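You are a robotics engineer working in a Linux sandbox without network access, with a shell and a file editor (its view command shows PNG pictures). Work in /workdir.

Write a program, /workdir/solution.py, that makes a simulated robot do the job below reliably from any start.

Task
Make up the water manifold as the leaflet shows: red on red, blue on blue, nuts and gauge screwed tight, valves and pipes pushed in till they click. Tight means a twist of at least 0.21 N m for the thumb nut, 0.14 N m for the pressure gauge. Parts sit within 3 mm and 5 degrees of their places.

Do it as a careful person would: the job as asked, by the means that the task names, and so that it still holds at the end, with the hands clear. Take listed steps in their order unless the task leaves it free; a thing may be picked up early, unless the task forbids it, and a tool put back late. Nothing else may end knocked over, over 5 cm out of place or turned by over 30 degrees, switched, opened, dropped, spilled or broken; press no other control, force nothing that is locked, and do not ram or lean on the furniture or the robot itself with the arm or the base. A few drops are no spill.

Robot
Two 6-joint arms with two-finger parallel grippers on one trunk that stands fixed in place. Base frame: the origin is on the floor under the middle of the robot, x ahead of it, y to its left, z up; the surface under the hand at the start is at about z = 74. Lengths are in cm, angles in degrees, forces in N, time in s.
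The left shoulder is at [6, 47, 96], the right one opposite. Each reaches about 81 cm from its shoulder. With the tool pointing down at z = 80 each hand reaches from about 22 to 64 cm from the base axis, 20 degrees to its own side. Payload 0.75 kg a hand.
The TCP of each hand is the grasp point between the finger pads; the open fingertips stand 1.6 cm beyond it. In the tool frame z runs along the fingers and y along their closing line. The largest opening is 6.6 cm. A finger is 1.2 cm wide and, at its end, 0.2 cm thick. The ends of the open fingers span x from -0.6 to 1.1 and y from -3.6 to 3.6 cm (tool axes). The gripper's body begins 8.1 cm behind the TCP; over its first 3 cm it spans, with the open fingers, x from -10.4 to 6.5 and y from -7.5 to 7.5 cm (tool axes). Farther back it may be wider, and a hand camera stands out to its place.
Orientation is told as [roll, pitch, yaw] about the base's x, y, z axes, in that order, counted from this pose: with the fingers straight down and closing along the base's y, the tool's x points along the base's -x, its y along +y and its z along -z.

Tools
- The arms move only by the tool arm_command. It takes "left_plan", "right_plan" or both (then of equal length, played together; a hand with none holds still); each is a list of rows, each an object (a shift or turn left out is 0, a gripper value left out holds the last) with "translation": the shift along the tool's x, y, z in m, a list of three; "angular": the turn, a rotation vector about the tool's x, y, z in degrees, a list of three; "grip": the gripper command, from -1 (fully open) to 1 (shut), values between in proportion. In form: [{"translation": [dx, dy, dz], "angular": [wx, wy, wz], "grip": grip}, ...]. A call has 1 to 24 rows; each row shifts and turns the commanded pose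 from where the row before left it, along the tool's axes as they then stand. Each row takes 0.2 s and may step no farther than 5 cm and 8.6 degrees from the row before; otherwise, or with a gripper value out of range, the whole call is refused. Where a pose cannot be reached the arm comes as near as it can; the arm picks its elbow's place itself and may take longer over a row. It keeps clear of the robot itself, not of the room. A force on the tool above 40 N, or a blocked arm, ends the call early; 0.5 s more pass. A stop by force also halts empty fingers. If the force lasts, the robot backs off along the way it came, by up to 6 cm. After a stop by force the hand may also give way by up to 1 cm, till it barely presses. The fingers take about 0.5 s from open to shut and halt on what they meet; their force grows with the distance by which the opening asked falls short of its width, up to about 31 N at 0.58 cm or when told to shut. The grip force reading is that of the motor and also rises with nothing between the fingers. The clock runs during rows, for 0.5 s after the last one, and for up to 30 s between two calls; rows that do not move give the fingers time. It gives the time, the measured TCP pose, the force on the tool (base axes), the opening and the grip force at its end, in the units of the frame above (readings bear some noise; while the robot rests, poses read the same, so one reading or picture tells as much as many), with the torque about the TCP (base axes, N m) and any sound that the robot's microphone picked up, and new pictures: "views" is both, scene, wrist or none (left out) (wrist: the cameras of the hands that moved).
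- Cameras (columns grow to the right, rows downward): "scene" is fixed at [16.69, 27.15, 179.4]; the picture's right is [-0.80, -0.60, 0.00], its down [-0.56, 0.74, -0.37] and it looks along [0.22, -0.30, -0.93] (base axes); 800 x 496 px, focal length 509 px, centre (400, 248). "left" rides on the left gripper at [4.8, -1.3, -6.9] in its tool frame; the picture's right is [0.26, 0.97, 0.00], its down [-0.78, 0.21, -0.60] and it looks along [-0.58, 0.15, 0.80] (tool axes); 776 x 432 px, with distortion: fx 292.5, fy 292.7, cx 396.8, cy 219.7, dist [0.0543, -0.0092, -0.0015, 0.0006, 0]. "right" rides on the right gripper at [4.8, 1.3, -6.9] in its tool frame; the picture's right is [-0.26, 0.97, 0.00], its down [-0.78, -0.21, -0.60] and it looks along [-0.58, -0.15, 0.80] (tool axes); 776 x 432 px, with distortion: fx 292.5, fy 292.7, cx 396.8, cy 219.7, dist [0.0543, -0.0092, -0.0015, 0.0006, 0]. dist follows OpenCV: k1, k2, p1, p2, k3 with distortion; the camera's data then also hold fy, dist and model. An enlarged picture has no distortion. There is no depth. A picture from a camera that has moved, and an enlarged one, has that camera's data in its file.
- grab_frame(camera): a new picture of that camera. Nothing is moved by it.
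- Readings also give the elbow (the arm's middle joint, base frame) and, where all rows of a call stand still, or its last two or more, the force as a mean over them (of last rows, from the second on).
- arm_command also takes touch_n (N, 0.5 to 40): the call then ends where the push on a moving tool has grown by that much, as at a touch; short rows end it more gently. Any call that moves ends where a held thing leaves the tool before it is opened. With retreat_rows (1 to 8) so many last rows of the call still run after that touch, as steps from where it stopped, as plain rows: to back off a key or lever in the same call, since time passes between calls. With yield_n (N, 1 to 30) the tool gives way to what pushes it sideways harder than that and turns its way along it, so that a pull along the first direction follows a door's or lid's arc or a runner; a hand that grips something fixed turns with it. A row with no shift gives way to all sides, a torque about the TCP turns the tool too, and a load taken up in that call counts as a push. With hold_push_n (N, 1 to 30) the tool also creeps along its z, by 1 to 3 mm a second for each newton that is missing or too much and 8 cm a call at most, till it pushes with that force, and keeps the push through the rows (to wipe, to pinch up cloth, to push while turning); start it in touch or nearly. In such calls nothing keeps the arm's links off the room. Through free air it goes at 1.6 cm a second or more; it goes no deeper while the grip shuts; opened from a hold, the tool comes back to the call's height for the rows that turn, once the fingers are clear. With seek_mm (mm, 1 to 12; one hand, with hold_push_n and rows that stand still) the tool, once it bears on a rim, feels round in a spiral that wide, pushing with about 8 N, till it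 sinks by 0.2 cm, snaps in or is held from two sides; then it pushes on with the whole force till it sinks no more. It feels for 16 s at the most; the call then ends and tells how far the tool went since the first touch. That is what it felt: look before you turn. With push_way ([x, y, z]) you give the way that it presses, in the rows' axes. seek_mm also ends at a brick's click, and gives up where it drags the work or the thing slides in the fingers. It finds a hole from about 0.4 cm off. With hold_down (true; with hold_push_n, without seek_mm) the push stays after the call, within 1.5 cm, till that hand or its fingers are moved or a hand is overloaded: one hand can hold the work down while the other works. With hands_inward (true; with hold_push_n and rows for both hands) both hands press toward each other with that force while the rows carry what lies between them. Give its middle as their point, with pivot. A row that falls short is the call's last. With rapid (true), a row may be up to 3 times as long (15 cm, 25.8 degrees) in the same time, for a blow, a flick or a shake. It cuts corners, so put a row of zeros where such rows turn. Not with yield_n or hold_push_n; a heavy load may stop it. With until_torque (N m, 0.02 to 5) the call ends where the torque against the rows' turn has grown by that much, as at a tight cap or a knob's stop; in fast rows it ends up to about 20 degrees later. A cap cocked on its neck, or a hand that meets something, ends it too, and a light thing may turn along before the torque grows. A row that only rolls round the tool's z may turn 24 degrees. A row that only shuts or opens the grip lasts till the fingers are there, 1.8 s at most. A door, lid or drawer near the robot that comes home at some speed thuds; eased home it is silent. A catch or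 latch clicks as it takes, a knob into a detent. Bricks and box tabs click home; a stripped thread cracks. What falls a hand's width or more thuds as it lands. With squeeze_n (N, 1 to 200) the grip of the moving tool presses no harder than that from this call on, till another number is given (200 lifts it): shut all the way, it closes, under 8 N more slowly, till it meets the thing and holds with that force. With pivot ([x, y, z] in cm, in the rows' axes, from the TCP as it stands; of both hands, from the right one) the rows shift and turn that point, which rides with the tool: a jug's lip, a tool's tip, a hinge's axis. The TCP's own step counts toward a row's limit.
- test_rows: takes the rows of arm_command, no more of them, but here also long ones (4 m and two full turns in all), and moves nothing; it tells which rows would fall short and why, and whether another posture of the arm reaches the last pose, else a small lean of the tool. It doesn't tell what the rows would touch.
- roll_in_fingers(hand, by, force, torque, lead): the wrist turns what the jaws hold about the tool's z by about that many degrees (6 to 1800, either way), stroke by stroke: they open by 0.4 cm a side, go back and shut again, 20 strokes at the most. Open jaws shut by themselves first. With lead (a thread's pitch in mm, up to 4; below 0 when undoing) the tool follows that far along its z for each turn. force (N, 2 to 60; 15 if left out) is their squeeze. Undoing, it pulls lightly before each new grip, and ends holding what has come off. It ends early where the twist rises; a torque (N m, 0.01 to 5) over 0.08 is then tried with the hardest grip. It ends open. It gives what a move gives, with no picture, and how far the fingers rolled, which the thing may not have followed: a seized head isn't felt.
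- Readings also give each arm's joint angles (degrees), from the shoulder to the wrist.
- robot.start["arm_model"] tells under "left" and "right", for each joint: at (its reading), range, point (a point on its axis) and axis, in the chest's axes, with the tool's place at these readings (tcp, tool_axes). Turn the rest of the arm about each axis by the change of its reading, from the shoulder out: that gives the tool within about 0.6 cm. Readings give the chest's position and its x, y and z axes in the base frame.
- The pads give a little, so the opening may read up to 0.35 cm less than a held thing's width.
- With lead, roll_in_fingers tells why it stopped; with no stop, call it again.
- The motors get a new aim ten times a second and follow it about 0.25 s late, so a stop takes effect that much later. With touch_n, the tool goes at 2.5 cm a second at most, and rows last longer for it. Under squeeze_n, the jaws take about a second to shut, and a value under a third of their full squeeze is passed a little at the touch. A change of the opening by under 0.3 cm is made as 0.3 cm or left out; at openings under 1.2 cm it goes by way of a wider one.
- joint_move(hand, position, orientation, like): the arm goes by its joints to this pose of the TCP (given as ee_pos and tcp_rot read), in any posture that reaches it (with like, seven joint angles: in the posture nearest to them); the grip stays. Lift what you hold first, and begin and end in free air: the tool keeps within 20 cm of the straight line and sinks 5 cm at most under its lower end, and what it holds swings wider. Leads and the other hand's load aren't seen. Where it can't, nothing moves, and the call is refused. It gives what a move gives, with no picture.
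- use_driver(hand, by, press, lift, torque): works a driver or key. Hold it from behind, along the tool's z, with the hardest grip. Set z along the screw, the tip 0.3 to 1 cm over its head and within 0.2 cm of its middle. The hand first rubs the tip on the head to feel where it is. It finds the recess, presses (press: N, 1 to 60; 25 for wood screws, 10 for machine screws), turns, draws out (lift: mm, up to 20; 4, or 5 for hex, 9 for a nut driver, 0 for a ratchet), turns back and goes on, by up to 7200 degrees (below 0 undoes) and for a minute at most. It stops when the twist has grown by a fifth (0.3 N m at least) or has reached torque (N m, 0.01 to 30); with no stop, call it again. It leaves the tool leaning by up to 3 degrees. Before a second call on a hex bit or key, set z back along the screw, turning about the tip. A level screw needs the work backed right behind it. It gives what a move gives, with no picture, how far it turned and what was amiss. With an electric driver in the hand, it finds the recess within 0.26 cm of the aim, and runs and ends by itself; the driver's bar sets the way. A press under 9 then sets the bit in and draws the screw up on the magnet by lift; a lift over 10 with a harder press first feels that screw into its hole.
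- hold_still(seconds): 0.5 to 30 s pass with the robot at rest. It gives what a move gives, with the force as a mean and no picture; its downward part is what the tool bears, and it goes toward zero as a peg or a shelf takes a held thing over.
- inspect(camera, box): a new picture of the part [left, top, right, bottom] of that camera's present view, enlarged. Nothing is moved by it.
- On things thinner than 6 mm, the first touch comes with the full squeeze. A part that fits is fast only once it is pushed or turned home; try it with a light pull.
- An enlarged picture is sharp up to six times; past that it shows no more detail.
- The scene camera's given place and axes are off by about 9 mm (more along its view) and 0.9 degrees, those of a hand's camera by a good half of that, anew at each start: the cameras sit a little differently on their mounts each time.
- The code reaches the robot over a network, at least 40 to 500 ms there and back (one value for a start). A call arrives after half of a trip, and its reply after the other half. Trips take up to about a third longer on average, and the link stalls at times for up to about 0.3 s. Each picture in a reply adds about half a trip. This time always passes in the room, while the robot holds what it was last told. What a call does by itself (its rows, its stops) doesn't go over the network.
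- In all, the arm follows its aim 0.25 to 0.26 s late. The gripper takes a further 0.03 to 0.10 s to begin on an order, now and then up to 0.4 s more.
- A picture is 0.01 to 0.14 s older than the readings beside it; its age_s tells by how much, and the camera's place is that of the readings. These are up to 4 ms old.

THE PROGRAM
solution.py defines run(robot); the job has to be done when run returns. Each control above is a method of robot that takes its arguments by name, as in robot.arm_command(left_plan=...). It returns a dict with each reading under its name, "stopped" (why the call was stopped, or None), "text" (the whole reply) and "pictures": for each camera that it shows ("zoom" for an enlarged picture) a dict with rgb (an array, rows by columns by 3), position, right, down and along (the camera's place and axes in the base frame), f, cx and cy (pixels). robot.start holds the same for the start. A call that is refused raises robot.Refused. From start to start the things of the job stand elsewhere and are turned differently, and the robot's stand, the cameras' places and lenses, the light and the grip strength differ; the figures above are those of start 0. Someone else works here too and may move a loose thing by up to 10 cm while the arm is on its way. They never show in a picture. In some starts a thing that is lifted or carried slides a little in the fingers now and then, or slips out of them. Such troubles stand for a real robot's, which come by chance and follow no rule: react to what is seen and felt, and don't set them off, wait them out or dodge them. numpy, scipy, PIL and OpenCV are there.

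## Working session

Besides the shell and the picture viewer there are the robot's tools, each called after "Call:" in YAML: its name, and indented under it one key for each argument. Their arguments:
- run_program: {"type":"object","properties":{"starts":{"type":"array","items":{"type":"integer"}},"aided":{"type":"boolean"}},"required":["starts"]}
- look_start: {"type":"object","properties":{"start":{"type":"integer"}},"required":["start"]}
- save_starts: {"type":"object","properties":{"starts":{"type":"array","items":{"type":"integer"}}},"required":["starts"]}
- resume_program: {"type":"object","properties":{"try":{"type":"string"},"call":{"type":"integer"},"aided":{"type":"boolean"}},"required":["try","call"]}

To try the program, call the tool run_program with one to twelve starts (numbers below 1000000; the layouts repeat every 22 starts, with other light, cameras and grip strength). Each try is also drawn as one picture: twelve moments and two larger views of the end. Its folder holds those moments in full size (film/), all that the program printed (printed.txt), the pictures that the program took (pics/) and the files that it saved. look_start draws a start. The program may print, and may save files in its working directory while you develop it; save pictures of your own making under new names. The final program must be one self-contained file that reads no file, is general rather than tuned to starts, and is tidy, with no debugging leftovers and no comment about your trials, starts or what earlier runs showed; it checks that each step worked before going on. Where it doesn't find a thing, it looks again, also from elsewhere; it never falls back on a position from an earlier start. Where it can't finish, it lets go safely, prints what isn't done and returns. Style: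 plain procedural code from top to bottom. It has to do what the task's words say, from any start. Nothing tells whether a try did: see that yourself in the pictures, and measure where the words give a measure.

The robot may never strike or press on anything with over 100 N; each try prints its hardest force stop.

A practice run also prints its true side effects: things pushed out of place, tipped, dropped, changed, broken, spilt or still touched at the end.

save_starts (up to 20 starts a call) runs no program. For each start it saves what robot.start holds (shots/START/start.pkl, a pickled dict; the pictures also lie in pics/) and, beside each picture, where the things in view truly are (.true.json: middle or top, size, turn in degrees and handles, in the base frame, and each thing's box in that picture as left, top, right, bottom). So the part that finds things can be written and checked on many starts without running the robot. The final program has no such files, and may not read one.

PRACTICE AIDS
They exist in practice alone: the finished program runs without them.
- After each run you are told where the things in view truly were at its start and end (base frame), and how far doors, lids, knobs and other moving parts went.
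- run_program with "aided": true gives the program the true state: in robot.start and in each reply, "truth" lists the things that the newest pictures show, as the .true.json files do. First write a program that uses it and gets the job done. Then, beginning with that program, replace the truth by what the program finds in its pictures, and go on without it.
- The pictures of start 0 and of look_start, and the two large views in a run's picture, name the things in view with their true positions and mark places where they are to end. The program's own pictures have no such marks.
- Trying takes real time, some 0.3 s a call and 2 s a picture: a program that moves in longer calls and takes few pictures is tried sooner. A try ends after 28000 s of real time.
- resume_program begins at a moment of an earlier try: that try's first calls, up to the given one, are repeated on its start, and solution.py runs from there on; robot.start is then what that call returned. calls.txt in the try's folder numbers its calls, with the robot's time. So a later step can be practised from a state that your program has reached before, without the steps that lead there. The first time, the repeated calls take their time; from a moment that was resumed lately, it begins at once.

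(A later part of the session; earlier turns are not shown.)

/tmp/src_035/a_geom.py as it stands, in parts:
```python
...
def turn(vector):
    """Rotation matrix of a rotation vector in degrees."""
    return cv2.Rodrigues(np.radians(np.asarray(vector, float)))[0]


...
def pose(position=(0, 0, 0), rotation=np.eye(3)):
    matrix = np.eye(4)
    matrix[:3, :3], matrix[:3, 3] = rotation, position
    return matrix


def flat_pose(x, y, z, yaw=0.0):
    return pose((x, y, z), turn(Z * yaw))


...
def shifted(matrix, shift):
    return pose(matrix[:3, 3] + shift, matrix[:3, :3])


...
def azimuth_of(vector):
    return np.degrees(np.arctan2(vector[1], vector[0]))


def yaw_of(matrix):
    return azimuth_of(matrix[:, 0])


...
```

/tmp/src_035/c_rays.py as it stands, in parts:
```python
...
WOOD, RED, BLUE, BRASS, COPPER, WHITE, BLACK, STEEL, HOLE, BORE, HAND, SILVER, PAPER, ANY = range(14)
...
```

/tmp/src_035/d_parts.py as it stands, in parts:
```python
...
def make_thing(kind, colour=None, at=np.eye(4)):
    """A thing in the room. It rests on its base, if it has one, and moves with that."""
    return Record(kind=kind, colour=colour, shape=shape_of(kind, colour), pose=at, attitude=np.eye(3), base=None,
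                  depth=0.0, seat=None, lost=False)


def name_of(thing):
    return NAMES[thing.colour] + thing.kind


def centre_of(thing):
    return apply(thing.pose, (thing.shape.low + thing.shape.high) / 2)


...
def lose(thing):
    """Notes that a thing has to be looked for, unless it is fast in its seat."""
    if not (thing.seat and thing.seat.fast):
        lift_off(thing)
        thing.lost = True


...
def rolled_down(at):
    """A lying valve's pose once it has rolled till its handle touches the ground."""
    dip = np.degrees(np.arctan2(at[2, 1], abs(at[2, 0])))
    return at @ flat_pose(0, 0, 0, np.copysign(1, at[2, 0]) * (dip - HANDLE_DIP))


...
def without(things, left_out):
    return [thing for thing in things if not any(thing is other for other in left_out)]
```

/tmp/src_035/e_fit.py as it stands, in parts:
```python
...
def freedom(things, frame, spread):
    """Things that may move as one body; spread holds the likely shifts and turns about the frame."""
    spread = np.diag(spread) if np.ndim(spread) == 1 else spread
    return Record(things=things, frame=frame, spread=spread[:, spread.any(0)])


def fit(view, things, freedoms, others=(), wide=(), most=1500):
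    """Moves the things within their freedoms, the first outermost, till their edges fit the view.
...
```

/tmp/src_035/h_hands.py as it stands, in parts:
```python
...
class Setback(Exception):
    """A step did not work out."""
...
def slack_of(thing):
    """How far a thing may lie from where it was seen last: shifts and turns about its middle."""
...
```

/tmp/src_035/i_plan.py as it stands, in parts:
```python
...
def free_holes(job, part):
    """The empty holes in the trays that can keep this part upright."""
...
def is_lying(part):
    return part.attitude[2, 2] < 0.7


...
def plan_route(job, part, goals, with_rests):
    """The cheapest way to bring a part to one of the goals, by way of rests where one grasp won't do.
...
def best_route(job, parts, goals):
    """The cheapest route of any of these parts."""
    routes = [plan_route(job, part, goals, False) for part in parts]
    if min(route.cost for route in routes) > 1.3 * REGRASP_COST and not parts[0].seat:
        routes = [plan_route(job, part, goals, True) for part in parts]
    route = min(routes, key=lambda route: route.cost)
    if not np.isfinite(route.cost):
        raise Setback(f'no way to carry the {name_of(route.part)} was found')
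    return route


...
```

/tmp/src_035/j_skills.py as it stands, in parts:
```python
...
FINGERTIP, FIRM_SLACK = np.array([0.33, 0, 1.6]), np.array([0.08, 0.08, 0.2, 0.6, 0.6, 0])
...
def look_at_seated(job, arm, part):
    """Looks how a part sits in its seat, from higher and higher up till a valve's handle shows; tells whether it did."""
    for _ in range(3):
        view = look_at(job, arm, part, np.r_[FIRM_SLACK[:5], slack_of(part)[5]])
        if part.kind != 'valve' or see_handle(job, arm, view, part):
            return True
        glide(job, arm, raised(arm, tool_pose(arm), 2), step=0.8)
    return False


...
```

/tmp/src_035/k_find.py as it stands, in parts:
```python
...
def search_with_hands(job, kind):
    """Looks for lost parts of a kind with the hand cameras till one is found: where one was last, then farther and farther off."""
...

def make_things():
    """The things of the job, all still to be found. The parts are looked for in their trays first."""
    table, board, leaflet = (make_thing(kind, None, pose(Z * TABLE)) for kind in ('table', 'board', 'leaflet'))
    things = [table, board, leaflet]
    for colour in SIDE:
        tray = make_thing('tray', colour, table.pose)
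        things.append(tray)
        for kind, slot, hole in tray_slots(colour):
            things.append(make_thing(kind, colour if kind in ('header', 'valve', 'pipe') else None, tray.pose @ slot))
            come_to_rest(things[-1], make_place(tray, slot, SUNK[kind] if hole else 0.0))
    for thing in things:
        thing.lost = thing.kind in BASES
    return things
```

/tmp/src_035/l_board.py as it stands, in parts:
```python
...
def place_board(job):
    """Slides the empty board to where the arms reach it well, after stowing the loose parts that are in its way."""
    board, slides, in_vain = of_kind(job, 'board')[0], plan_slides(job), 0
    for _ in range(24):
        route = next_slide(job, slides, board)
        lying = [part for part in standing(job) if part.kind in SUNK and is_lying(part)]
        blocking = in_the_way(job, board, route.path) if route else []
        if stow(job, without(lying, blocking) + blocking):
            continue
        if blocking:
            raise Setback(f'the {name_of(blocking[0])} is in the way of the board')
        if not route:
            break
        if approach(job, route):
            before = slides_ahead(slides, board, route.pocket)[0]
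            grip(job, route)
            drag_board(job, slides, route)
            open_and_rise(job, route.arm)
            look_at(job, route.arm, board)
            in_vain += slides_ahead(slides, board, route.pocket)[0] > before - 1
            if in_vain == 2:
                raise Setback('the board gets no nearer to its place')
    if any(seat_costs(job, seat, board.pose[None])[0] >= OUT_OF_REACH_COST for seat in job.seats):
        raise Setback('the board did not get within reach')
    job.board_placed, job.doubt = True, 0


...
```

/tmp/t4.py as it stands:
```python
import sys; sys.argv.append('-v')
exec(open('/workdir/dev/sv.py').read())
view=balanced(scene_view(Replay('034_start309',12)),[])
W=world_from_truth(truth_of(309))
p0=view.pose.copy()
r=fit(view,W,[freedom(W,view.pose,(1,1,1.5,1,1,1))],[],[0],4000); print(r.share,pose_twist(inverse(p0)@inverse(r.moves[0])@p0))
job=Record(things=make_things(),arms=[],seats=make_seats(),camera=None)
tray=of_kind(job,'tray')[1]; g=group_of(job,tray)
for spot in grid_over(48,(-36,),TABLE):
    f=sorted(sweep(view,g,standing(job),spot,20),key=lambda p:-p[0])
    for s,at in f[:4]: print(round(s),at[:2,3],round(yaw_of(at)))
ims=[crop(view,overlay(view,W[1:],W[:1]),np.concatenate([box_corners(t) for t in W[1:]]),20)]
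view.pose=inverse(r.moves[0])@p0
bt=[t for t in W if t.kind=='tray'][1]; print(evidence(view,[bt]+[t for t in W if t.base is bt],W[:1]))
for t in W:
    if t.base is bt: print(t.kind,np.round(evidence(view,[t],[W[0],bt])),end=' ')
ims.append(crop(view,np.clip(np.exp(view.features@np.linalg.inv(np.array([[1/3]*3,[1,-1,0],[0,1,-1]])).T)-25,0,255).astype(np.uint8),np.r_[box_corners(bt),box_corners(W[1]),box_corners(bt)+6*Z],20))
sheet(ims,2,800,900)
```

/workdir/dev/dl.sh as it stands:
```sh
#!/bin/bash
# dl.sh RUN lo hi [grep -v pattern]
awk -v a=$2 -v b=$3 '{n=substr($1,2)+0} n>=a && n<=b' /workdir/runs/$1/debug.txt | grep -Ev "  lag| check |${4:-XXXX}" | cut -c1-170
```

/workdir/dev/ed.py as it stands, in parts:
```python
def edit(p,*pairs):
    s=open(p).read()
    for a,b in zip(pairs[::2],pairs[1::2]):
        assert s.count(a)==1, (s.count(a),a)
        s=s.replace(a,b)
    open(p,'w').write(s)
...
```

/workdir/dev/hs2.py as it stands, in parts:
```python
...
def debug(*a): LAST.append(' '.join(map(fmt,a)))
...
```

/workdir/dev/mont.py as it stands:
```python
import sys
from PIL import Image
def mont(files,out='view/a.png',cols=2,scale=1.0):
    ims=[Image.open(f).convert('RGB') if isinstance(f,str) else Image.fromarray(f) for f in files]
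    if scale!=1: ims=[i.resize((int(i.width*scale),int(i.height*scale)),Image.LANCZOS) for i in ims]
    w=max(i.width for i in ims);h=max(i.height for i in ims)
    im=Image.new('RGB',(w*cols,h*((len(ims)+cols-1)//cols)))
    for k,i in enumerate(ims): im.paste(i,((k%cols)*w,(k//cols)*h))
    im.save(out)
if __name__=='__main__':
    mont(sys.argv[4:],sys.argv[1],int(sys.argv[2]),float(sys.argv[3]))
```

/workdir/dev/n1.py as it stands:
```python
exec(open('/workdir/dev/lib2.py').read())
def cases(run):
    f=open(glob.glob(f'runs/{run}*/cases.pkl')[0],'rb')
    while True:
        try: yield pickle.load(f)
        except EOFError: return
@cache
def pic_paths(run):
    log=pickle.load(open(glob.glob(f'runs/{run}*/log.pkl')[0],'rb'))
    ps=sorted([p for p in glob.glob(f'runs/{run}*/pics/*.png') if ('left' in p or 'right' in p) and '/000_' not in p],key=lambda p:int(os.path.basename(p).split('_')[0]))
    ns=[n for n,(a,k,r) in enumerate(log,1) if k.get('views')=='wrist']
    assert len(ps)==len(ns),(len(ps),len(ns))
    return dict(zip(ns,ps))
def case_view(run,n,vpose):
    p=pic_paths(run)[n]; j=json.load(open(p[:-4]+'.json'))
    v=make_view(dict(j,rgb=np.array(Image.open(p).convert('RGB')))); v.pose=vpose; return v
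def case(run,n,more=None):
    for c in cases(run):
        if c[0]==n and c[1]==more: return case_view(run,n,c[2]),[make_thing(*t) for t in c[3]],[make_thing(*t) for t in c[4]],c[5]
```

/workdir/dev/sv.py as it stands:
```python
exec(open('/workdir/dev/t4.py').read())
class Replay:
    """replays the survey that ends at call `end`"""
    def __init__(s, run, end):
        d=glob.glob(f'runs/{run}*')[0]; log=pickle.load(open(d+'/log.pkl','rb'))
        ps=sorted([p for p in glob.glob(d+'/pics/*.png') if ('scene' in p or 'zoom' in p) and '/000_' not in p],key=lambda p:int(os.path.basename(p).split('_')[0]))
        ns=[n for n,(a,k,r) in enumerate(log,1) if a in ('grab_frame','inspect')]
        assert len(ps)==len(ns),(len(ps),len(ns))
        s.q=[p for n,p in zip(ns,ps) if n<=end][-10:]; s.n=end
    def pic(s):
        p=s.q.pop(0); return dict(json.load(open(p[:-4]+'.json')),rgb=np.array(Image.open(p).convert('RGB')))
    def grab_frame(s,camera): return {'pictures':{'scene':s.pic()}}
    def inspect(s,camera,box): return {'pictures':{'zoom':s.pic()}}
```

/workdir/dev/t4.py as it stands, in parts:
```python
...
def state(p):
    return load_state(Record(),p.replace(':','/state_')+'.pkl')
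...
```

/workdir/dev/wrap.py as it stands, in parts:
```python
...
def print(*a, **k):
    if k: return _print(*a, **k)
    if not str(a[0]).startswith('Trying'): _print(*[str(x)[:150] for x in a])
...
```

```bash
cd /workdir && bash dev/dl.sh 038_start309 12 62 'lag|settle|check' | cut -c1-160; ls runs/038_start309/state*
```

```text
#12 6s trial board True None 189.25 260.66 0.41 [44.72  8.89 74.  ] [0. 0. 1.]
#12 6s trial red tray True None 131.06 223.11 0.35 [48.07 45.59 74.  ] [0. 0. 1.]
#12 6s trial blue tray True None 69.96 391.49 0.24 [ 47.66 -31.02  74.  ] [0. 0. 1.]
#12 6s scene fit 0.52
#12 6s scene fit 0.54
#12 6s trial blue valve True None 17.56 38.10 0.83 [ 38.54 -10.53  75.35] [ 0.99  0.16 -0.02]
#12 6s trial blue valve True None 16.29 32.35 0.78 [ 35.54 -12.92  75.27] [0.96 0.27 0.01]
#12 6s trial blue valve True None 15.36 37.18 0.74 [49.55 -8.26 75.31] [ 0.96  0.28 -0.  ]
#12 6s trial red valve True None 10.23 22.96 0.78 [46.97 25.5  76.88] [ 0.1   0.99 -0.09]
#12 6s trial red valve False None -0.32 0.31 0.71 [46.96 25.57 76.93] [ 0.1   0.99 -0.09]
#12 6s trial red valve True None 6.54 13.61 0.74 [31.97 23.66 76.5 ] [-0.58  0.82 -0.03]
#12 6s == survey; lost ['leaflet']
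#18 48s look 1054 0.84 [ 0.54 -1.06 -0.03 -2.14  1.2   2.73]
#20 53s look 1107 0.79 [ 0.45  0.12  0.07  0.13 -0.08  0.09]
#28 70s look 885 0.81 [ 1.   -1.15  0.63 -2.44 -1.06 -0.5 ]
#30 75s look 1270 0.74 [-0.66 -0.26 -0.15 -0.42  0.12  0.02]
#32 84s == slide? [44.71  7.55] 0.12 here 566.51 ('left', 1, 148, array([35.93,  5.16]), -100)
#32 84s == route red valve left 16.51 [31.97 23.66 76.5 ] lean 39.45
#36 123s look 889 0.70 [ 0.01 -0.05  0.08  0.12  0.08 -0.06]
#36 123s   focus valve 154 0.25 [ 0.68 -1.23 -0.16  0.1  -2.33  7.73]
#37 124s look 888 0.70 [ 0.02 -0.02  0.    0.01 -0.    0.02]
#37 124s   focus valve 156 0.28 [ 0.73 -1.28 -0.07  1.38 -1.38  7.76]
#37 124s == SETBACK the red valve is not where it was
#52 136s scene fit 0.75
#52 136s trial red valve False None 7.02 13.15 0.74 [31.97 23.57 76.43] [-0.63  0.78 -0.02]
#52 136s trial red valve False None 1.85 19.88 0.35 [43.56 24.77 76.64] [ 0.54  0.84 -0.05]
#52 136s trial red valve False None 7.02 13.15 0.74 [31.97 23.57 76.43] [-0.63  0.78 -0.02]
#52 136s trial red valve False None 1.85 19.88 0.35 [43.56 24.77 76.64] [ 0.54  0.84 -0.05]
#52 136s == survey; lost ['leaflet', 'red valve']
#54 159s look 611 0.83 [-0.04 -0.06  0.02  0.02  0.05  0.03]
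#54 159s trial red valve True None 13.09 22.32 0.72 [31.76 22.59 75.82] [ 0.95  0.31 -0.06]
#54 159s == slide? [44.71  7.54] 0.11 here 566.06 ('left', 1, 158, array([40.93,  5.22]), 45)
#54 159s == route blue valve right 31.43 [ 38.54 -10.51  75.35] lean 18.33
#59 205s look 805 0.73 [ 0.26  0.26  0.05 -0.45 -0.38 -0.05]
#59 205s   focus valve 327 0.76 [-0.12 -0.21  0.01 -5.71  0.5  -0.87]
#61 208s == route blue valve right 53.43 [ 38.42 -10.72  75.36] lean 14.06
runs/038_start309/state_117.pkl
runs/038_start309/state_152.pkl
runs/038_start309/state_183.pkl
runs/038_start309/state_215.pkl
runs/038_start309/state_249.pkl
runs/038_start309/state_284.pkl
runs/038_start309/state_315.pkl
runs/038_start309/state_32.pkl
runs/038_start309/state_334.pkl
runs/038_start309/state_344.pkl
runs/038_start309/state_354.pkl
runs/038_start309/state_364.pkl
runs/038_start309/state_374.pkl
runs/038_start309/state_384.pkl
runs/038_start309/state_54.pkl
runs/038_start309/state_84.pkl
```

```bash
cd /workdir && ls runs/038_start678/pics | grep scene.png | head -3; python3 dev/mont.py view/a.png 2 1 runs/038_start678/v0043.jpg runs/038_start678/v0049.jpg runs/038_start678/pics/004_scene.png runs/038_start678/pics/$(ls runs/038_start678/pics | grep scene.png | sort -n | sed -n 3p); python3 - <<'EOF'
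import pickle,numpy as np
log=pickle.load(open('/workdir/runs/038_start678/log.pkl','rb'))
for n in range(44,54):
    a,k,r=log[n-1]
    print(n,a,len(k.get('right_plan',[])),r['time_s'],r['right_ee_pos'],r['right_tcp_rot'],r['right_gripper_width'],r['right_grasp_force'],r.get('heard'))
print([ (np.round(np.array(x['translation'])*100,1).tolist(),np.round(x['angular']).tolist()) for x in log[49][1]['right_plan']])
EOF
```

```text
000_scene.png
004_scene.png
069_scene.png
44 arm_command 2 124.6 [36.24, -16.69, 81.21] [2.2, 2.7, 18.7] 3.81 0.0 None
45 arm_command 2 125.5 [36.33, -16.54, 81.24] [2.5, 2.4, 19.0] 3.81 0.0 None
46 arm_command 1 126.7 [36.37, -16.51, 81.24] [2.4, 2.2, 18.9] 2.34 33.1 None
47 arm_command 4 128.0 [36.14, -16.82, 82.1] [1.8, 3.2, 19.0] 2.34 32.6 None
48 arm_command 2 129.0 [36.25, -16.58, 82.96] [2.4, 2.5, 18.9] 2.34 32.6 None
49 arm_command 1 129.8 [36.25, -16.58, 82.96] [2.4, 2.5, 18.9] 2.34 33.4 None
50 arm_command 24 132.5 [36.41, -16.99, 90.06] [2.7, 2.0, 26.3] 0.0 25.4 thud
51 arm_command 2 133.5 [36.41, -16.99, 90.06] [2.7, 2.0, 26.3] 0.0 25.7 None
52 arm_command 1 134.3 [36.41, -16.99, 90.06] [2.7, 2.0, 26.3] 0.0 25.4 None
53 arm_command 7 136.3 [36.35, -17.11, 93.52] [2.5, 2.7, 26.5] 0.0 25.7 None
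[([0.1, -0.1, -0.5], [0.0, 0.0, 0.0]), ([0.1, 0.0, -1.5], [0.0, -0.0, -0.0]), ([0.1, 0.1, -2.5], [0.0, -0.0, -0.0]), ([0.1, 0.0, -2.7], [-0.0, -0.0, -1.0]), ([0.2, -0.5, 0.3], [0.0, 0.0, -7.0]), ([0.0, -0.4, -0.0], [0.0, -0.0, -7.0]), ([0.1, -0.3, -0.0], [0.0, -0.0, -7.0]), ([0.1, -0.3, -0.0], [0.0, -0.0, -7.0]), ([0.2, -0.3, -0.0], [0.0, -0.0, -7.0]), ([0.2, -0.3, -0.0], [0.0, -0.0, -7.0]), ([0.3, -0.2, -0.0], [0.0, -0.0, -7.0]), ([0.3, -0.2, -0.0], [0.0, -0.0, -7.0]), ([0.3, -0.2, -0.0], [0.0, -0.0, -7.0]), ([0.3, -0.1, -0.0], [0.0, 0.0, -7.0]), ([0.3, -0.1, -0.0], [0.0, 0.0, -7.0]), ([0.3, -0.0, -0.0], [0.0, 0.0, -7.0]), ([0.3, 0.0, -0.0], [0.0, 0.0, -7.0]), ([0.3, 0.1, -0.0], [0.0, 0.0, -7.0]), ([0.3, 0.1, -0.0], [0.0, 0.0, -7.0]), ([0.3, 0.2, -0.0], [0.0, 0.0, -7.0]), ([0.3, 0.2, -0.0], [0.0, 0.0, -7.0]), ([0.2, 0.2, -0.0], [0.0, 0.0, -7.0]), ([0.0, 0.4, 2.1], [-1.0, -1.0, -4.0]), ([0.0, 0.0, 1.5], [-0.0, 0.0, 0.0])]
```

View /workdir/view/a.png

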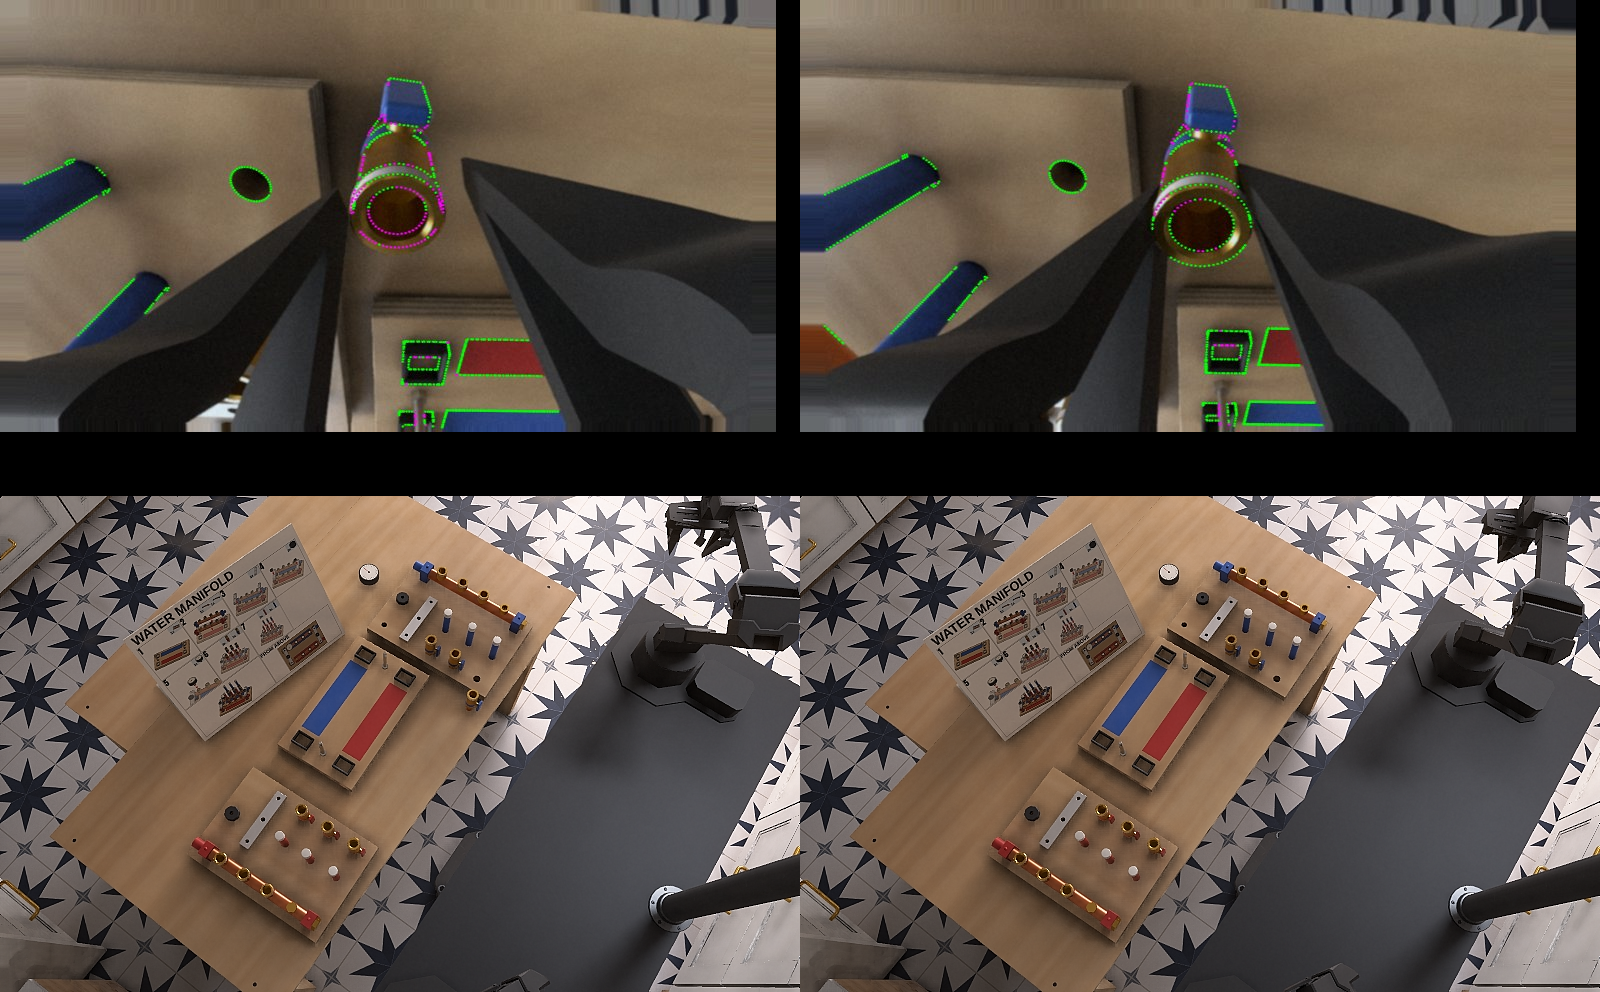

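```bash
cd /workdir && cat dev/t4.py && python3 - <<'EOF'
exec(open('/workdir/dev/t4.py').read())
job=state('038_start309:334')
for t in job.things:
    if t.kind in('valve','tray','board'): print(name_of(t),centre_of(t).round(1),t.pose[2,:3].round(2),t.base and t.base.kind)
v=[t for t in job.things if t.kind=='valve' and is_lying(t)][0]
print(v.pose.round(2))
places=free_holes(job,v)
print(plan_route(job,v,places,True).cost)
import copy
c=centre_of(v); az=azimuth_of(v.pose[:3,2])
for s in (1,-1):
  for dy in (0,-.3):
    R=rolled_down(pose(rotation=turn(Y*90*s)))[:3,:3]; R=turn(Z*(az-azimuth_of(R[:,2])))@R
    v.pose=pose((0,0,0),R); v.pose=shifted(v.pose,np.array([50.2+.8,24.2-1.15+dy,75.2])-centre_of(v)); v.attitude=R
    print(s,dy,centre_of(make_thing('handle',RED,v.pose)).round(1),plan_route(job,v,places,True).cost)
EOF
python3 dev/mont.py view/a.png 2 1 runs/038_start309/v0018.jpg runs/038_start309/v0020.jpg runs/038_start309/v0036.jpg runs/038_start309/v0054.jpg
```

```text
exec(open('/workdir/dev/lib2.py').read())
if '-v' not in sys.argv: debug=lambda *a:None
say=lambda *a:print(*map(fmt,a))
def state(p):
    return load_state(Record(),p.replace(':','/state_')+'.pkl')
def why(job,part):
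    room,g=room_without(job,part),grasps_of(part.kind,part.colour)
    holds=(g.spins[:,None]@g.tools).reshape(-1,4,4); tools=part.pose@holds
    print(name_of(part),part.pose[:3,3],'axis',part.pose[:3,2],'y',part.pose[:3,1])
    for arm in job.arms:
        j,left=true_joints(arm,tools); r=reach_costs(arm,tools); c=grasp_costs(room,arm,part,part.pose,holds)
        gaps=arm_clearance(room,arm,tools,opening_for(part.kind,holds)); own=own_clearance(part,part.pose,holds)
        print(' ',arm.name,'dist %.1f'%norm((centre_of(part)-arm.shoulder)[:2]),'az %.0f'%azimuth_of(centre_of(part)-arm.shoulder),'axis az %.0f'%azimuth_of(part.pose[:3,2]),'n',len(holds),'reachable',np.isfinite(r).sum(),'clear',((gaps>.1)&(own>.03)).sum(),'both',np.isfinite(c).sum(), 'best left of clear',left[(gaps>.1)&(own>.03)].max(initial=-99).round(1))
        for i in np.argsort(c)[:4]:
            if np.isfinite(c[i]): print('    cost',c[i].round(1),'lean',angle_between(tools[i][:3,2],-Z).round(),'pad',apply(holds[i],PAD),'left',left[i].round(1))
board [44.7  7.4 78.4] [-0. -0.  1.] None
red tray [47.9 36.6 75.2] [-0. -0.  1.] None
red valve [35.3 28.4 78.2] [-0.01  0.    1.  ] tray
red valve [50.5 24.3 76.3] [ 0.11  0.99 -0.09] table
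red valve [48.4 28.4 78.2] [0.01 0.01 1.  ] tray
blue tray [ 47.9 -26.4  75.2] [-0. -0.  1.] None
blue valve [ 42.3 -17.8  78.3] [0.01 0.01 1.  ] tray
blue valve [ 35.8 -17.7  78.3] [0.01 0.01 1.  ] tray
blue valve [41.8 28.3 78.2] [ 0.01 -0.    1.  ] tray
[[ 0.3   0.05  0.95 46.91]
 [ 0.95 -0.13 -0.29 25.36]
 [ 0.11  0.99 -0.09 76.88]
 [ 0.    0.    0.    1.  ]]
inf
1 0 [51.  21.2 74.7] 85.70574046892526
1 -0.3 [51.  20.9 74.7] 85.0589163812996
-1 0 [52.  24.6 74.7] 68.27405281576033
-1 -0.3 [52.  24.3 74.7] 69.85188519470469
```

View /workdir/view/a.png

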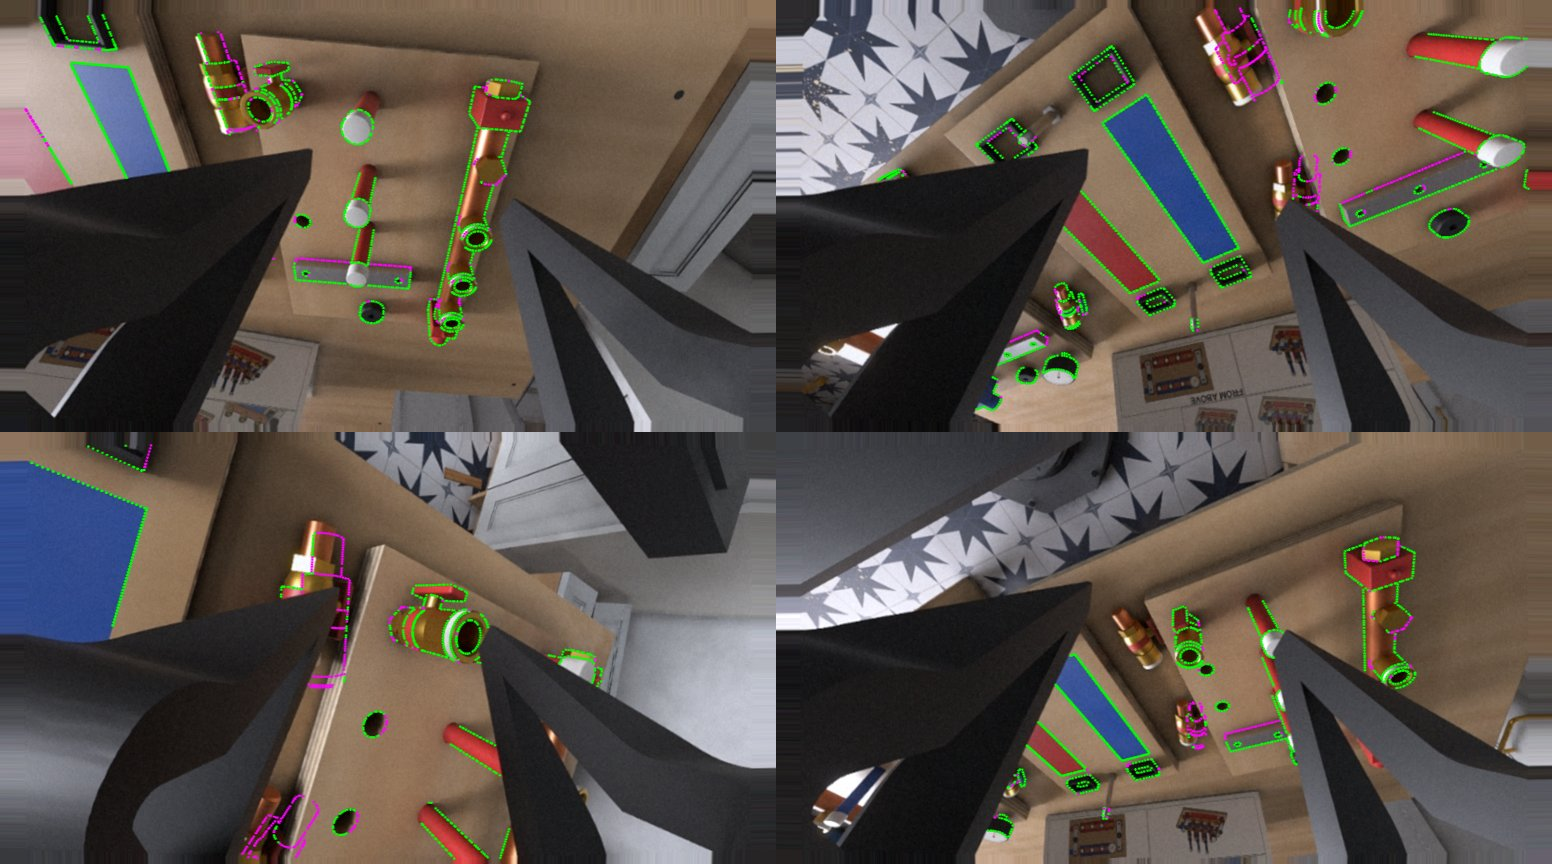

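```bash
cd /workdir && cat > /tmp/e3.py <<'EOF'
exec(open('dev/ed.py').read())
edit('src/k_find.py',
"""def make_things():""",'''def look_closer(job, part):
    """Finds a loose part anew with a hand camera, since it may lie otherwise than it seemed from afar."""
    lose(part)
    if part.lost:
        search_with_hands(job, part.kind)


def make_things():''')
edit('src/i_plan.py',
"""    if not np.isfinite(route.cost):
""","""    if not np.isfinite(route.cost):
        look_closer(job, route.part)
""")
edit('src/l_board.py',
"""        if blocking:
""","""        if blocking and job.doubt < 6:
            look_closer(job, blocking[job.doubt // 2 % len(blocking)])
""",
"raise Setback(f'the {name_of(blocking[0])} is in the way of the board')","raise Setback('a part is in the way of the board')")
EOF
python3 /tmp/e3.py; bash dev/dl.sh 038_start321 725 790 'lag|settle|check|look|focus board|focus header' | cut -c1-130 | head -50; echo; bash dev/dl.sh 038_start677 735 800 'lag|settle|check|look|focus board|focus header' | cut -c1-130 | head -50
```

```text
#725 1419s == arm_command stopped: None heard: snap
#725 1419s press 9 [-0.09 -0.06  0.01 -0.03 -0.15 -0.26] [-0.24  3.76  0.73  0.66  1.18 -0.77] [-7.5, -6.4, 14.8] 2.34
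#727 1422s   wide 0 274 0.85 273 0.85
#727 1422s held 274 0.85 [ 0.1  -0.01 -0.1   0.22  0.96 -0.24]
#727 1422s swivel 0.00 0.07 0
#730 1426s   focus valve 142 0.87 [-0.15 -0.06  0.06 -0.32  0.75 -1.69]
#730 1426s handle 0.00 0.00
#730 1426s handle turned 0.00 0.00 0.00
#732 1429s   focus valve 145 0.90 [-0.14  0.05  0.05  0.15  0.41  0.02]
#732 1429s handle 0.00 0.00
#732 1429s handle turned 0.00 0.00 0.00
#734 1432s   focus valve 122 0.93 [ 0.02  0.02 -0.02  0.06 -0.01  0.28]
#734 1432s handle 0.00 0.00
#734 1432s handle turned 0.00 0.00 -0.00
#735 1434s == put blue valve True [-0.02 -0.27  0.09 -1.16 -0.07 -1.38]
#735 1434s == SETBACK the handle of the blue valve is not seen
#750 1446s scene fit 0.84
#750 1446s trial leaflet False None 145.94 1823.04 0.18 [83.65 -5.04 74.  ] [0. 0. 1.]
#750 1446s trial leaflet False None 85.55 1732.32 0.20 [81.19 -3.63 74.  ] [0. 0. 1.]
#750 1446s trial leaflet False None 79.93 1733.76 0.20 [81.21 -3.64 74.  ] [0. 0. 1.]
#750 1446s trial leaflet False None 85.08 1582.56 0.14 [82.86 -9.9  74.  ] [0. 0. 1.]
#750 1446s trial leaflet False None 81.85 1582.56 0.14 [82.87 -9.89 74.  ] [0. 0. 1.]
#750 1446s == survey; lost ['leaflet']
#750 1446s == route blue valve right 2.87 [43.53 -3.52 80.08] lean 20.22
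#754 1460s   focus valve 120 0.93 [ 0.2  -0.18 -0.01 -0.18 -0.55  0.37]
#754 1460s handle 0.00 0.00
#754 1460s handle turned 0.00 0.00 -0.00
#757 1464s   focus valve 143 0.90 [ 0.04 -0.01 -0.   -0.08 -0.19 -1.29]
#757 1464s handle 43 0.95
#762 1470s   focus valve 127 0.90 [-0.   -0.01 -0.02 -0.12  0.08  0.35]
#764 1474s   focus valve 122 0.88 [-0.01 -0.05 -0.03 -0.08  0.17  2.35]
#767 1478s gripped 3.71 [ 0.02  0.08  0.01 -0.15  0.03 -0.19]
#768 1478s held 272 0.88 [ 0.2   0.07 -0.01  0.54  0.03  1.41]
#768 1478s swivel -1.12 -0.01 0
#771 1483s   focus valve 143 0.92 [-0.01 -0.15  0.05 -0.26  0.13 -1.94]
#771 1483s handle 49 0.88
#771 1483s == put blue valve True [ 0.15 -0.02  0.05 -0.13 -0.25 -1.94]
#771 1483s == route blue valve right 0.87 [ 52.11 -23.71  74.4 ] lean 10.31
#774 1490s   focus tray 386 0.92 [-0.06  0.17 -0.    0.    0.    0.19]
#774 1490s   focus valve 221 0.92 [-0.15 -0.1   0.06 -0.37  0.99 -0.22]
#774 1490s handle 29 0.93
#777 1494s   focus tray 468 0.85 [0.04 0.   0.   0.   0.   0.12]
#777 1494s   focus valve 298 0.83 [-0.02 -0.01  0.01 -0.08 -0.17  0.06]
#781 1498s gripped 2.34 [ 0.01  0.07 -0.03 -0.02  0.07  0.04]
#783 1501s held 259 0.90 [ 0.01  0.03  0.04  0.42 -0.26 -0.26]
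#785 1505s held 244 0.90 [ 0.    0.   -0.    0.09  0.11 -0.17]
#785 1505s aim 0.60
#787 1508s held 250 0.89 [ 0.01  0.01 -0.02 -0.1   0.15 -0.03]
#787 1508s aim 0.44

#736 1508s held 283 0.90 [ 0.08 -0.05 -0.21  1.75 -0.9   3.4 ]
#736 1508s swivel -2.82 0.07 0
#738 1511s held 280 0.91 [ 0.01 -0.   -0.01  0.67  0.5   0.81]
#738 1511s swivel -0.74 0.08 0
#744 1519s   focus valve 158 0.93 [-0.04  0.22 -0.75  0.44  0.52 -0.03]
#746 1522s   focus valve 155 0.93 [-0.02  0.03 -0.02  0.32  0.15 -0.07]
#750 1528s press 3 [0.05 0.06 0.01 0.08 0.53 0.53] [ 0.04 -0.54 -0.01 -0.58  0.24  1.22] [0.6, -2.6, -6.7] 0.00
#751 1530s == arm_command stopped: None heard: snap
#751 1530s press 9 [-0.12  0.02 -0.04 -0.28  0.93  0.24] [-0.33  3.01  1.31  1.12  0.92 -0.32] [3.5, -3.0, 17.9] 0.00
#756 1537s   focus valve 155 0.96 [-0.05  0.09 -0.02 -0.06 -0.82 -3.96]
#756 1537s handle 18 1.00
#756 1537s == put blue valve True [-0.08 -0.07 -0.02  0.77  0.14 -3.97]
#756 1537s == SETBACK the blue valve is not home
#771 1551s scene fit 0.88
#771 1551s == survey; lost []
#771 1551s == route blue valve left 0.94 [39.42 11.25 79.95] lean 0.77
#775 1566s   focus valve 86 0.92 [-0.01 -0.06  0.03 -0.51 -0.17 -1.72]
#775 1566s handle 28 0.96
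#780 1572s   focus valve 85 0.93 [-0.   -0.05  0.03 -0.54 -0.08  0.23]
#780 1572s handle 24 0.96
#784 1578s   focus valve 115 0.91 [-0.01  0.02  0.04  0.12 -0.2   0.11]
#786 1581s gripped 2.32 [-0.01 -0.11 -0.13  0.09  0.04 -0.07]
#787 1582s held 244 0.94 [ 0.04 -0.12 -0.01 -0.73  0.19  0.96]
#787 1582s swivel -6.55 0.11 0
#789 1585s held 229 0.95 [ 0.01 -0.01 -0.02 -0.15  0.28  0.09]
#789 1585s swivel -0.52 0.13 0
#792 1589s   focus valve 95 0.88 [-0.02 -0.03  0.03  0.05  0.02 -0.62]
#792 1589s handle 25 0.96
#792 1589s == put blue valve True [ 0.03 -0.01  0.03 -0.04  0.05 -0.62]
#792 1589s == route red valve left 1.63 [31.47 35.88 74.4 ] lean 1.13
#795 1598s   focus tray 435 0.96 [ 0.08 -0.03 -0.    0.   -0.    0.08]
#795 1598s   focus valve 138 0.91 [-0.01  0.05  0.01  0.12  0.16 -0.07]
#795 1598s handle 41 0.95
#800 1604s   focus tray 486 0.96 [ 0.   -0.01  0.    0.    0.   -0.02]
#800 1604s   focus valve 156 0.89 [-0.02 -0.01  0.03  0.07 -0.06 -0.38]
#800 1604s handle 44 0.98
```

```bash
cd /workdir && ls runs/038_start677 | grep -v -E "^v0|^v1|^state" ; cat dev/vy.py | head -30; cat dev/vy2.py | head -30
```

```text
calls.txt
cases.pkl
debug.txt
film
film.png
log.pkl
pics
printed.txt
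solution.py
import pickle,sys,glob,re,numpy as np
for d in sorted(sum([glob.glob(f'/workdir/runs/{p}*') for p in sys.argv[1:]],[])):
    log=pickle.load(open(d+'/log.pkl','rb')); board=None; hist={}
    for n,(name,k,r) in enumerate(log,1):
        T=r.get('truth') or []
        board=next((t for t in T if 'board' in t['name']),board)
        for t in T:
            if 'valve' in t['name'] and abs(t['foot_top_z'][0]-80)<.25:
                a=np.radians(board['yaw']); o=np.subtract(t['centre'],board['centre'])
                key=(round((o[0]*np.cos(a)+o[1]*np.sin(a)+2.9)/5.8),int(-o[0]*np.sin(a)+o[1]*np.cos(a)>0))
                e=int((t['yaw']-board['yaw']+180)%360-180); h=hist.setdefault(key,[])
                if not h or h[-1][1]!=e: h.append((n,e))
    L=open(d+'/debug.txt').read()
    puts=[(int(m[1]),float(m[2].split()[-1])) for m in re.finditer(r'#(\d+) \S+ == put \w+ valve \w+ \[(.*?)\]',L)]
    sw=[(int(m[1]),float(m[2])) for m in re.finditer(r'#(\d+) \S+ swivel (\S+)',L)]
    if hist: print(d[14:])
    for key,h in sorted(hist.items(),key=lambda kv:kv[1][0]):
        p=min([q for q in puts if q[0]>=h[0][0]] or [(0,0)])
        print('  ',key,h[:7],'| swivel',[s for s in sw if p[0]-16<s[0]<=p[0]],'put',p)
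exec(open('/workdir/dev/n1.py').read())
import re
rows=[]
for d in sorted(sum([glob.glob(f'runs/{p}*') for p in sys.argv[1:]],[])):
    if not os.path.exists(d+'/cases.pkl'): continue
    log=pickle.load(open(d+'/log.pkl','rb')); L=open(d+'/debug.txt').read()
    puts=[(int(m[1]),float(m[2].split()[-1])) for m in re.finditer(r'#(\d+) \S+ == put \w+ valve \w+ \[(.*?)\]',L)]
    sw={int(m[1]):float(m[2]) for m in re.finditer(r'#(\d+) \S+ swivel (\S+)',L)}
    for c in cases(d[5:]):
        if c[1]=='h' and c[0] in sw and c[0]-2 not in sw:
            P=c[3][0][2]; cam=apply(inverse(P),c[2][:3,3])-Z*5
            T=log[c[0]-1][2].get('truth'); b=[t for t in T if 'board' in t['name']][0]
            bp=[t[2] for t in c[4] if t[0]=='board'][0]; loc=apply(inverse(bp),P[:3,3]); tb=flat_pose(*b['centre'][:2],74,b['yaw'])
            vs=[t for t in T if 'valve' in t['name'] and norm((apply(inverse(tb),t['centre'])-loc)[:2])<1.5]
            if vs: rows.append((abs(wrap(azimuth_of(cam)+90,360)),angle_between(cam,Z),wrap(vs[0]['yaw']-b['yaw'],360),sw[c[0]],next((p[1] for p in puts if p[0]==c[0]+3),np.nan),d[5:8]+d[14:],c[0]))
rows.sort()
for lo,hi in ((0,20),(20,45),(45,75),(75,105),(105,135),(135,155),(155,181)):
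    a=np.array([r[:5] for r in rows if lo<=r[0]<hi])
    if len(a): print(lo,len(a),'held err mean %.1f sd %.1f'%((a[:,3]-a[:,2]).mean(),(a[:,3]-a[:,2]).std()),'put err mean %.1f sd %.1f'%(np.nanmean(a[:,4]-a[:,2]),np.nanstd(a[:,4]-a[:,2])),[(int(r[0]),int(r[1]),round(float(r[3]-r[2]),1),r[5],r[6]) for r in rows if lo<=r[0]<hi and abs(r[3]-r[2])>2.4])
```

```bash
cd /workdir && cat > dev/hs3.py <<'EOF'
exec(open('/workdir/dev/n1.py').read())
import re
rows=[]
for run in sys.argv[1:]:
    run=os.path.basename(run)
    puts={int(m[1]):float(m[2].split()[-1]) for m in re.finditer(r'#(\d+) \S+ == put \w+ valve \w+ \[(.*?)\]',open(f'runs/{run}/debug.txt').read())}
    if not puts: continue
    for c in cases(run):
        if c[0] in puts and c[1] is None:
            view=case_view(run,c[0],c[2]); g=[make_thing(*t) for t in c[3]]; o=[make_thing(*t) for t in c[4]]
            tip=(o[0].pose[:3,3]+o[1].pose[:3,3])/2
            v=min([t for t in g if t.kind=='valve'],key=lambda t:norm((t.pose[:3,3]-tip)[:2]))
            others=without(g,[v])+o; row=[puts[c[0]]]
            nominal=v.pose@flat_pose(0,0,0,-puts[c[0]])
            for s in (5,12):
                for d in (-6,0,6):
                    t=[make_thing('valve',v.colour,nominal@flat_pose(0,0,0,d))]
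                    r=fit(view,t,[freedom(t,pose(centre_of(t[0])),np.r_[FIRM_SLACK[:5],s])],others,[0],60)
                    row.append(yaw_of(inverse(nominal)@r.poses[0]))
            rows.append(row+[r.count])
a=np.array(rows); print(len(a),'count',np.median(a[:,-1]),'put sd',a[:,0].std())
for i in (1,4):
    keep=(a[:,i+2]-a[:,i])/12
    print('kept of start error: pct',np.percentile(keep,[10,50,75,90,97]).round(2),'est sd',a[:,i+1].std().round(2),'over 3.5',(abs(a[:,i+1])>3.5).mean().round(3))
EOF
python3 dev/hs3.py runs/034_* runs/038_*
```

```text
Traceback (most recent call last):
  File "/workdir/dev/hs3.py", line 10, in <module>
    view=case_view(run,c[0],c[2]); g=[make_thing(*t) for t in c[3]]; o=[make_thing(*t) for t in c[4]]
  File "<string>", line 15, in case_view
  File "<string>", line 12, in pic_paths
AssertionError: (1255, 238)
```

```bash
cd /workdir && sed -i "s#runs/{run}\*/#runs/{run}/#g" dev/n1.py && python3 dev/hs3.py runs/034_* runs/038_*
```

```text
134 count 50.0 put sd 1.394682754834946
kept of start error: pct [0.07 0.18 0.34 0.49 0.66] est sd 1.17 over 3.5 0.007
kept of start error: pct [-0.01  0.04  0.1   0.27  0.42] est sd 1.48 over 3.5 0.03
```

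```bash
cd /workdir && python3 - <<'EOF'
exec(open('dev/ed.py').read())
edit('src/j_skills.py',"np.r_[FIRM_SLACK[:5], slack_of(part)[5]]","np.r_[FIRM_SLACK[:5], 2 * slack_of(part)[5]]")
EOF
dev/build.sh dev/aid.py dev/wrap.py && rm -rf /tmp/src_039 && cp -r src /tmp/src_039
```

```text
2739 solution.py
```

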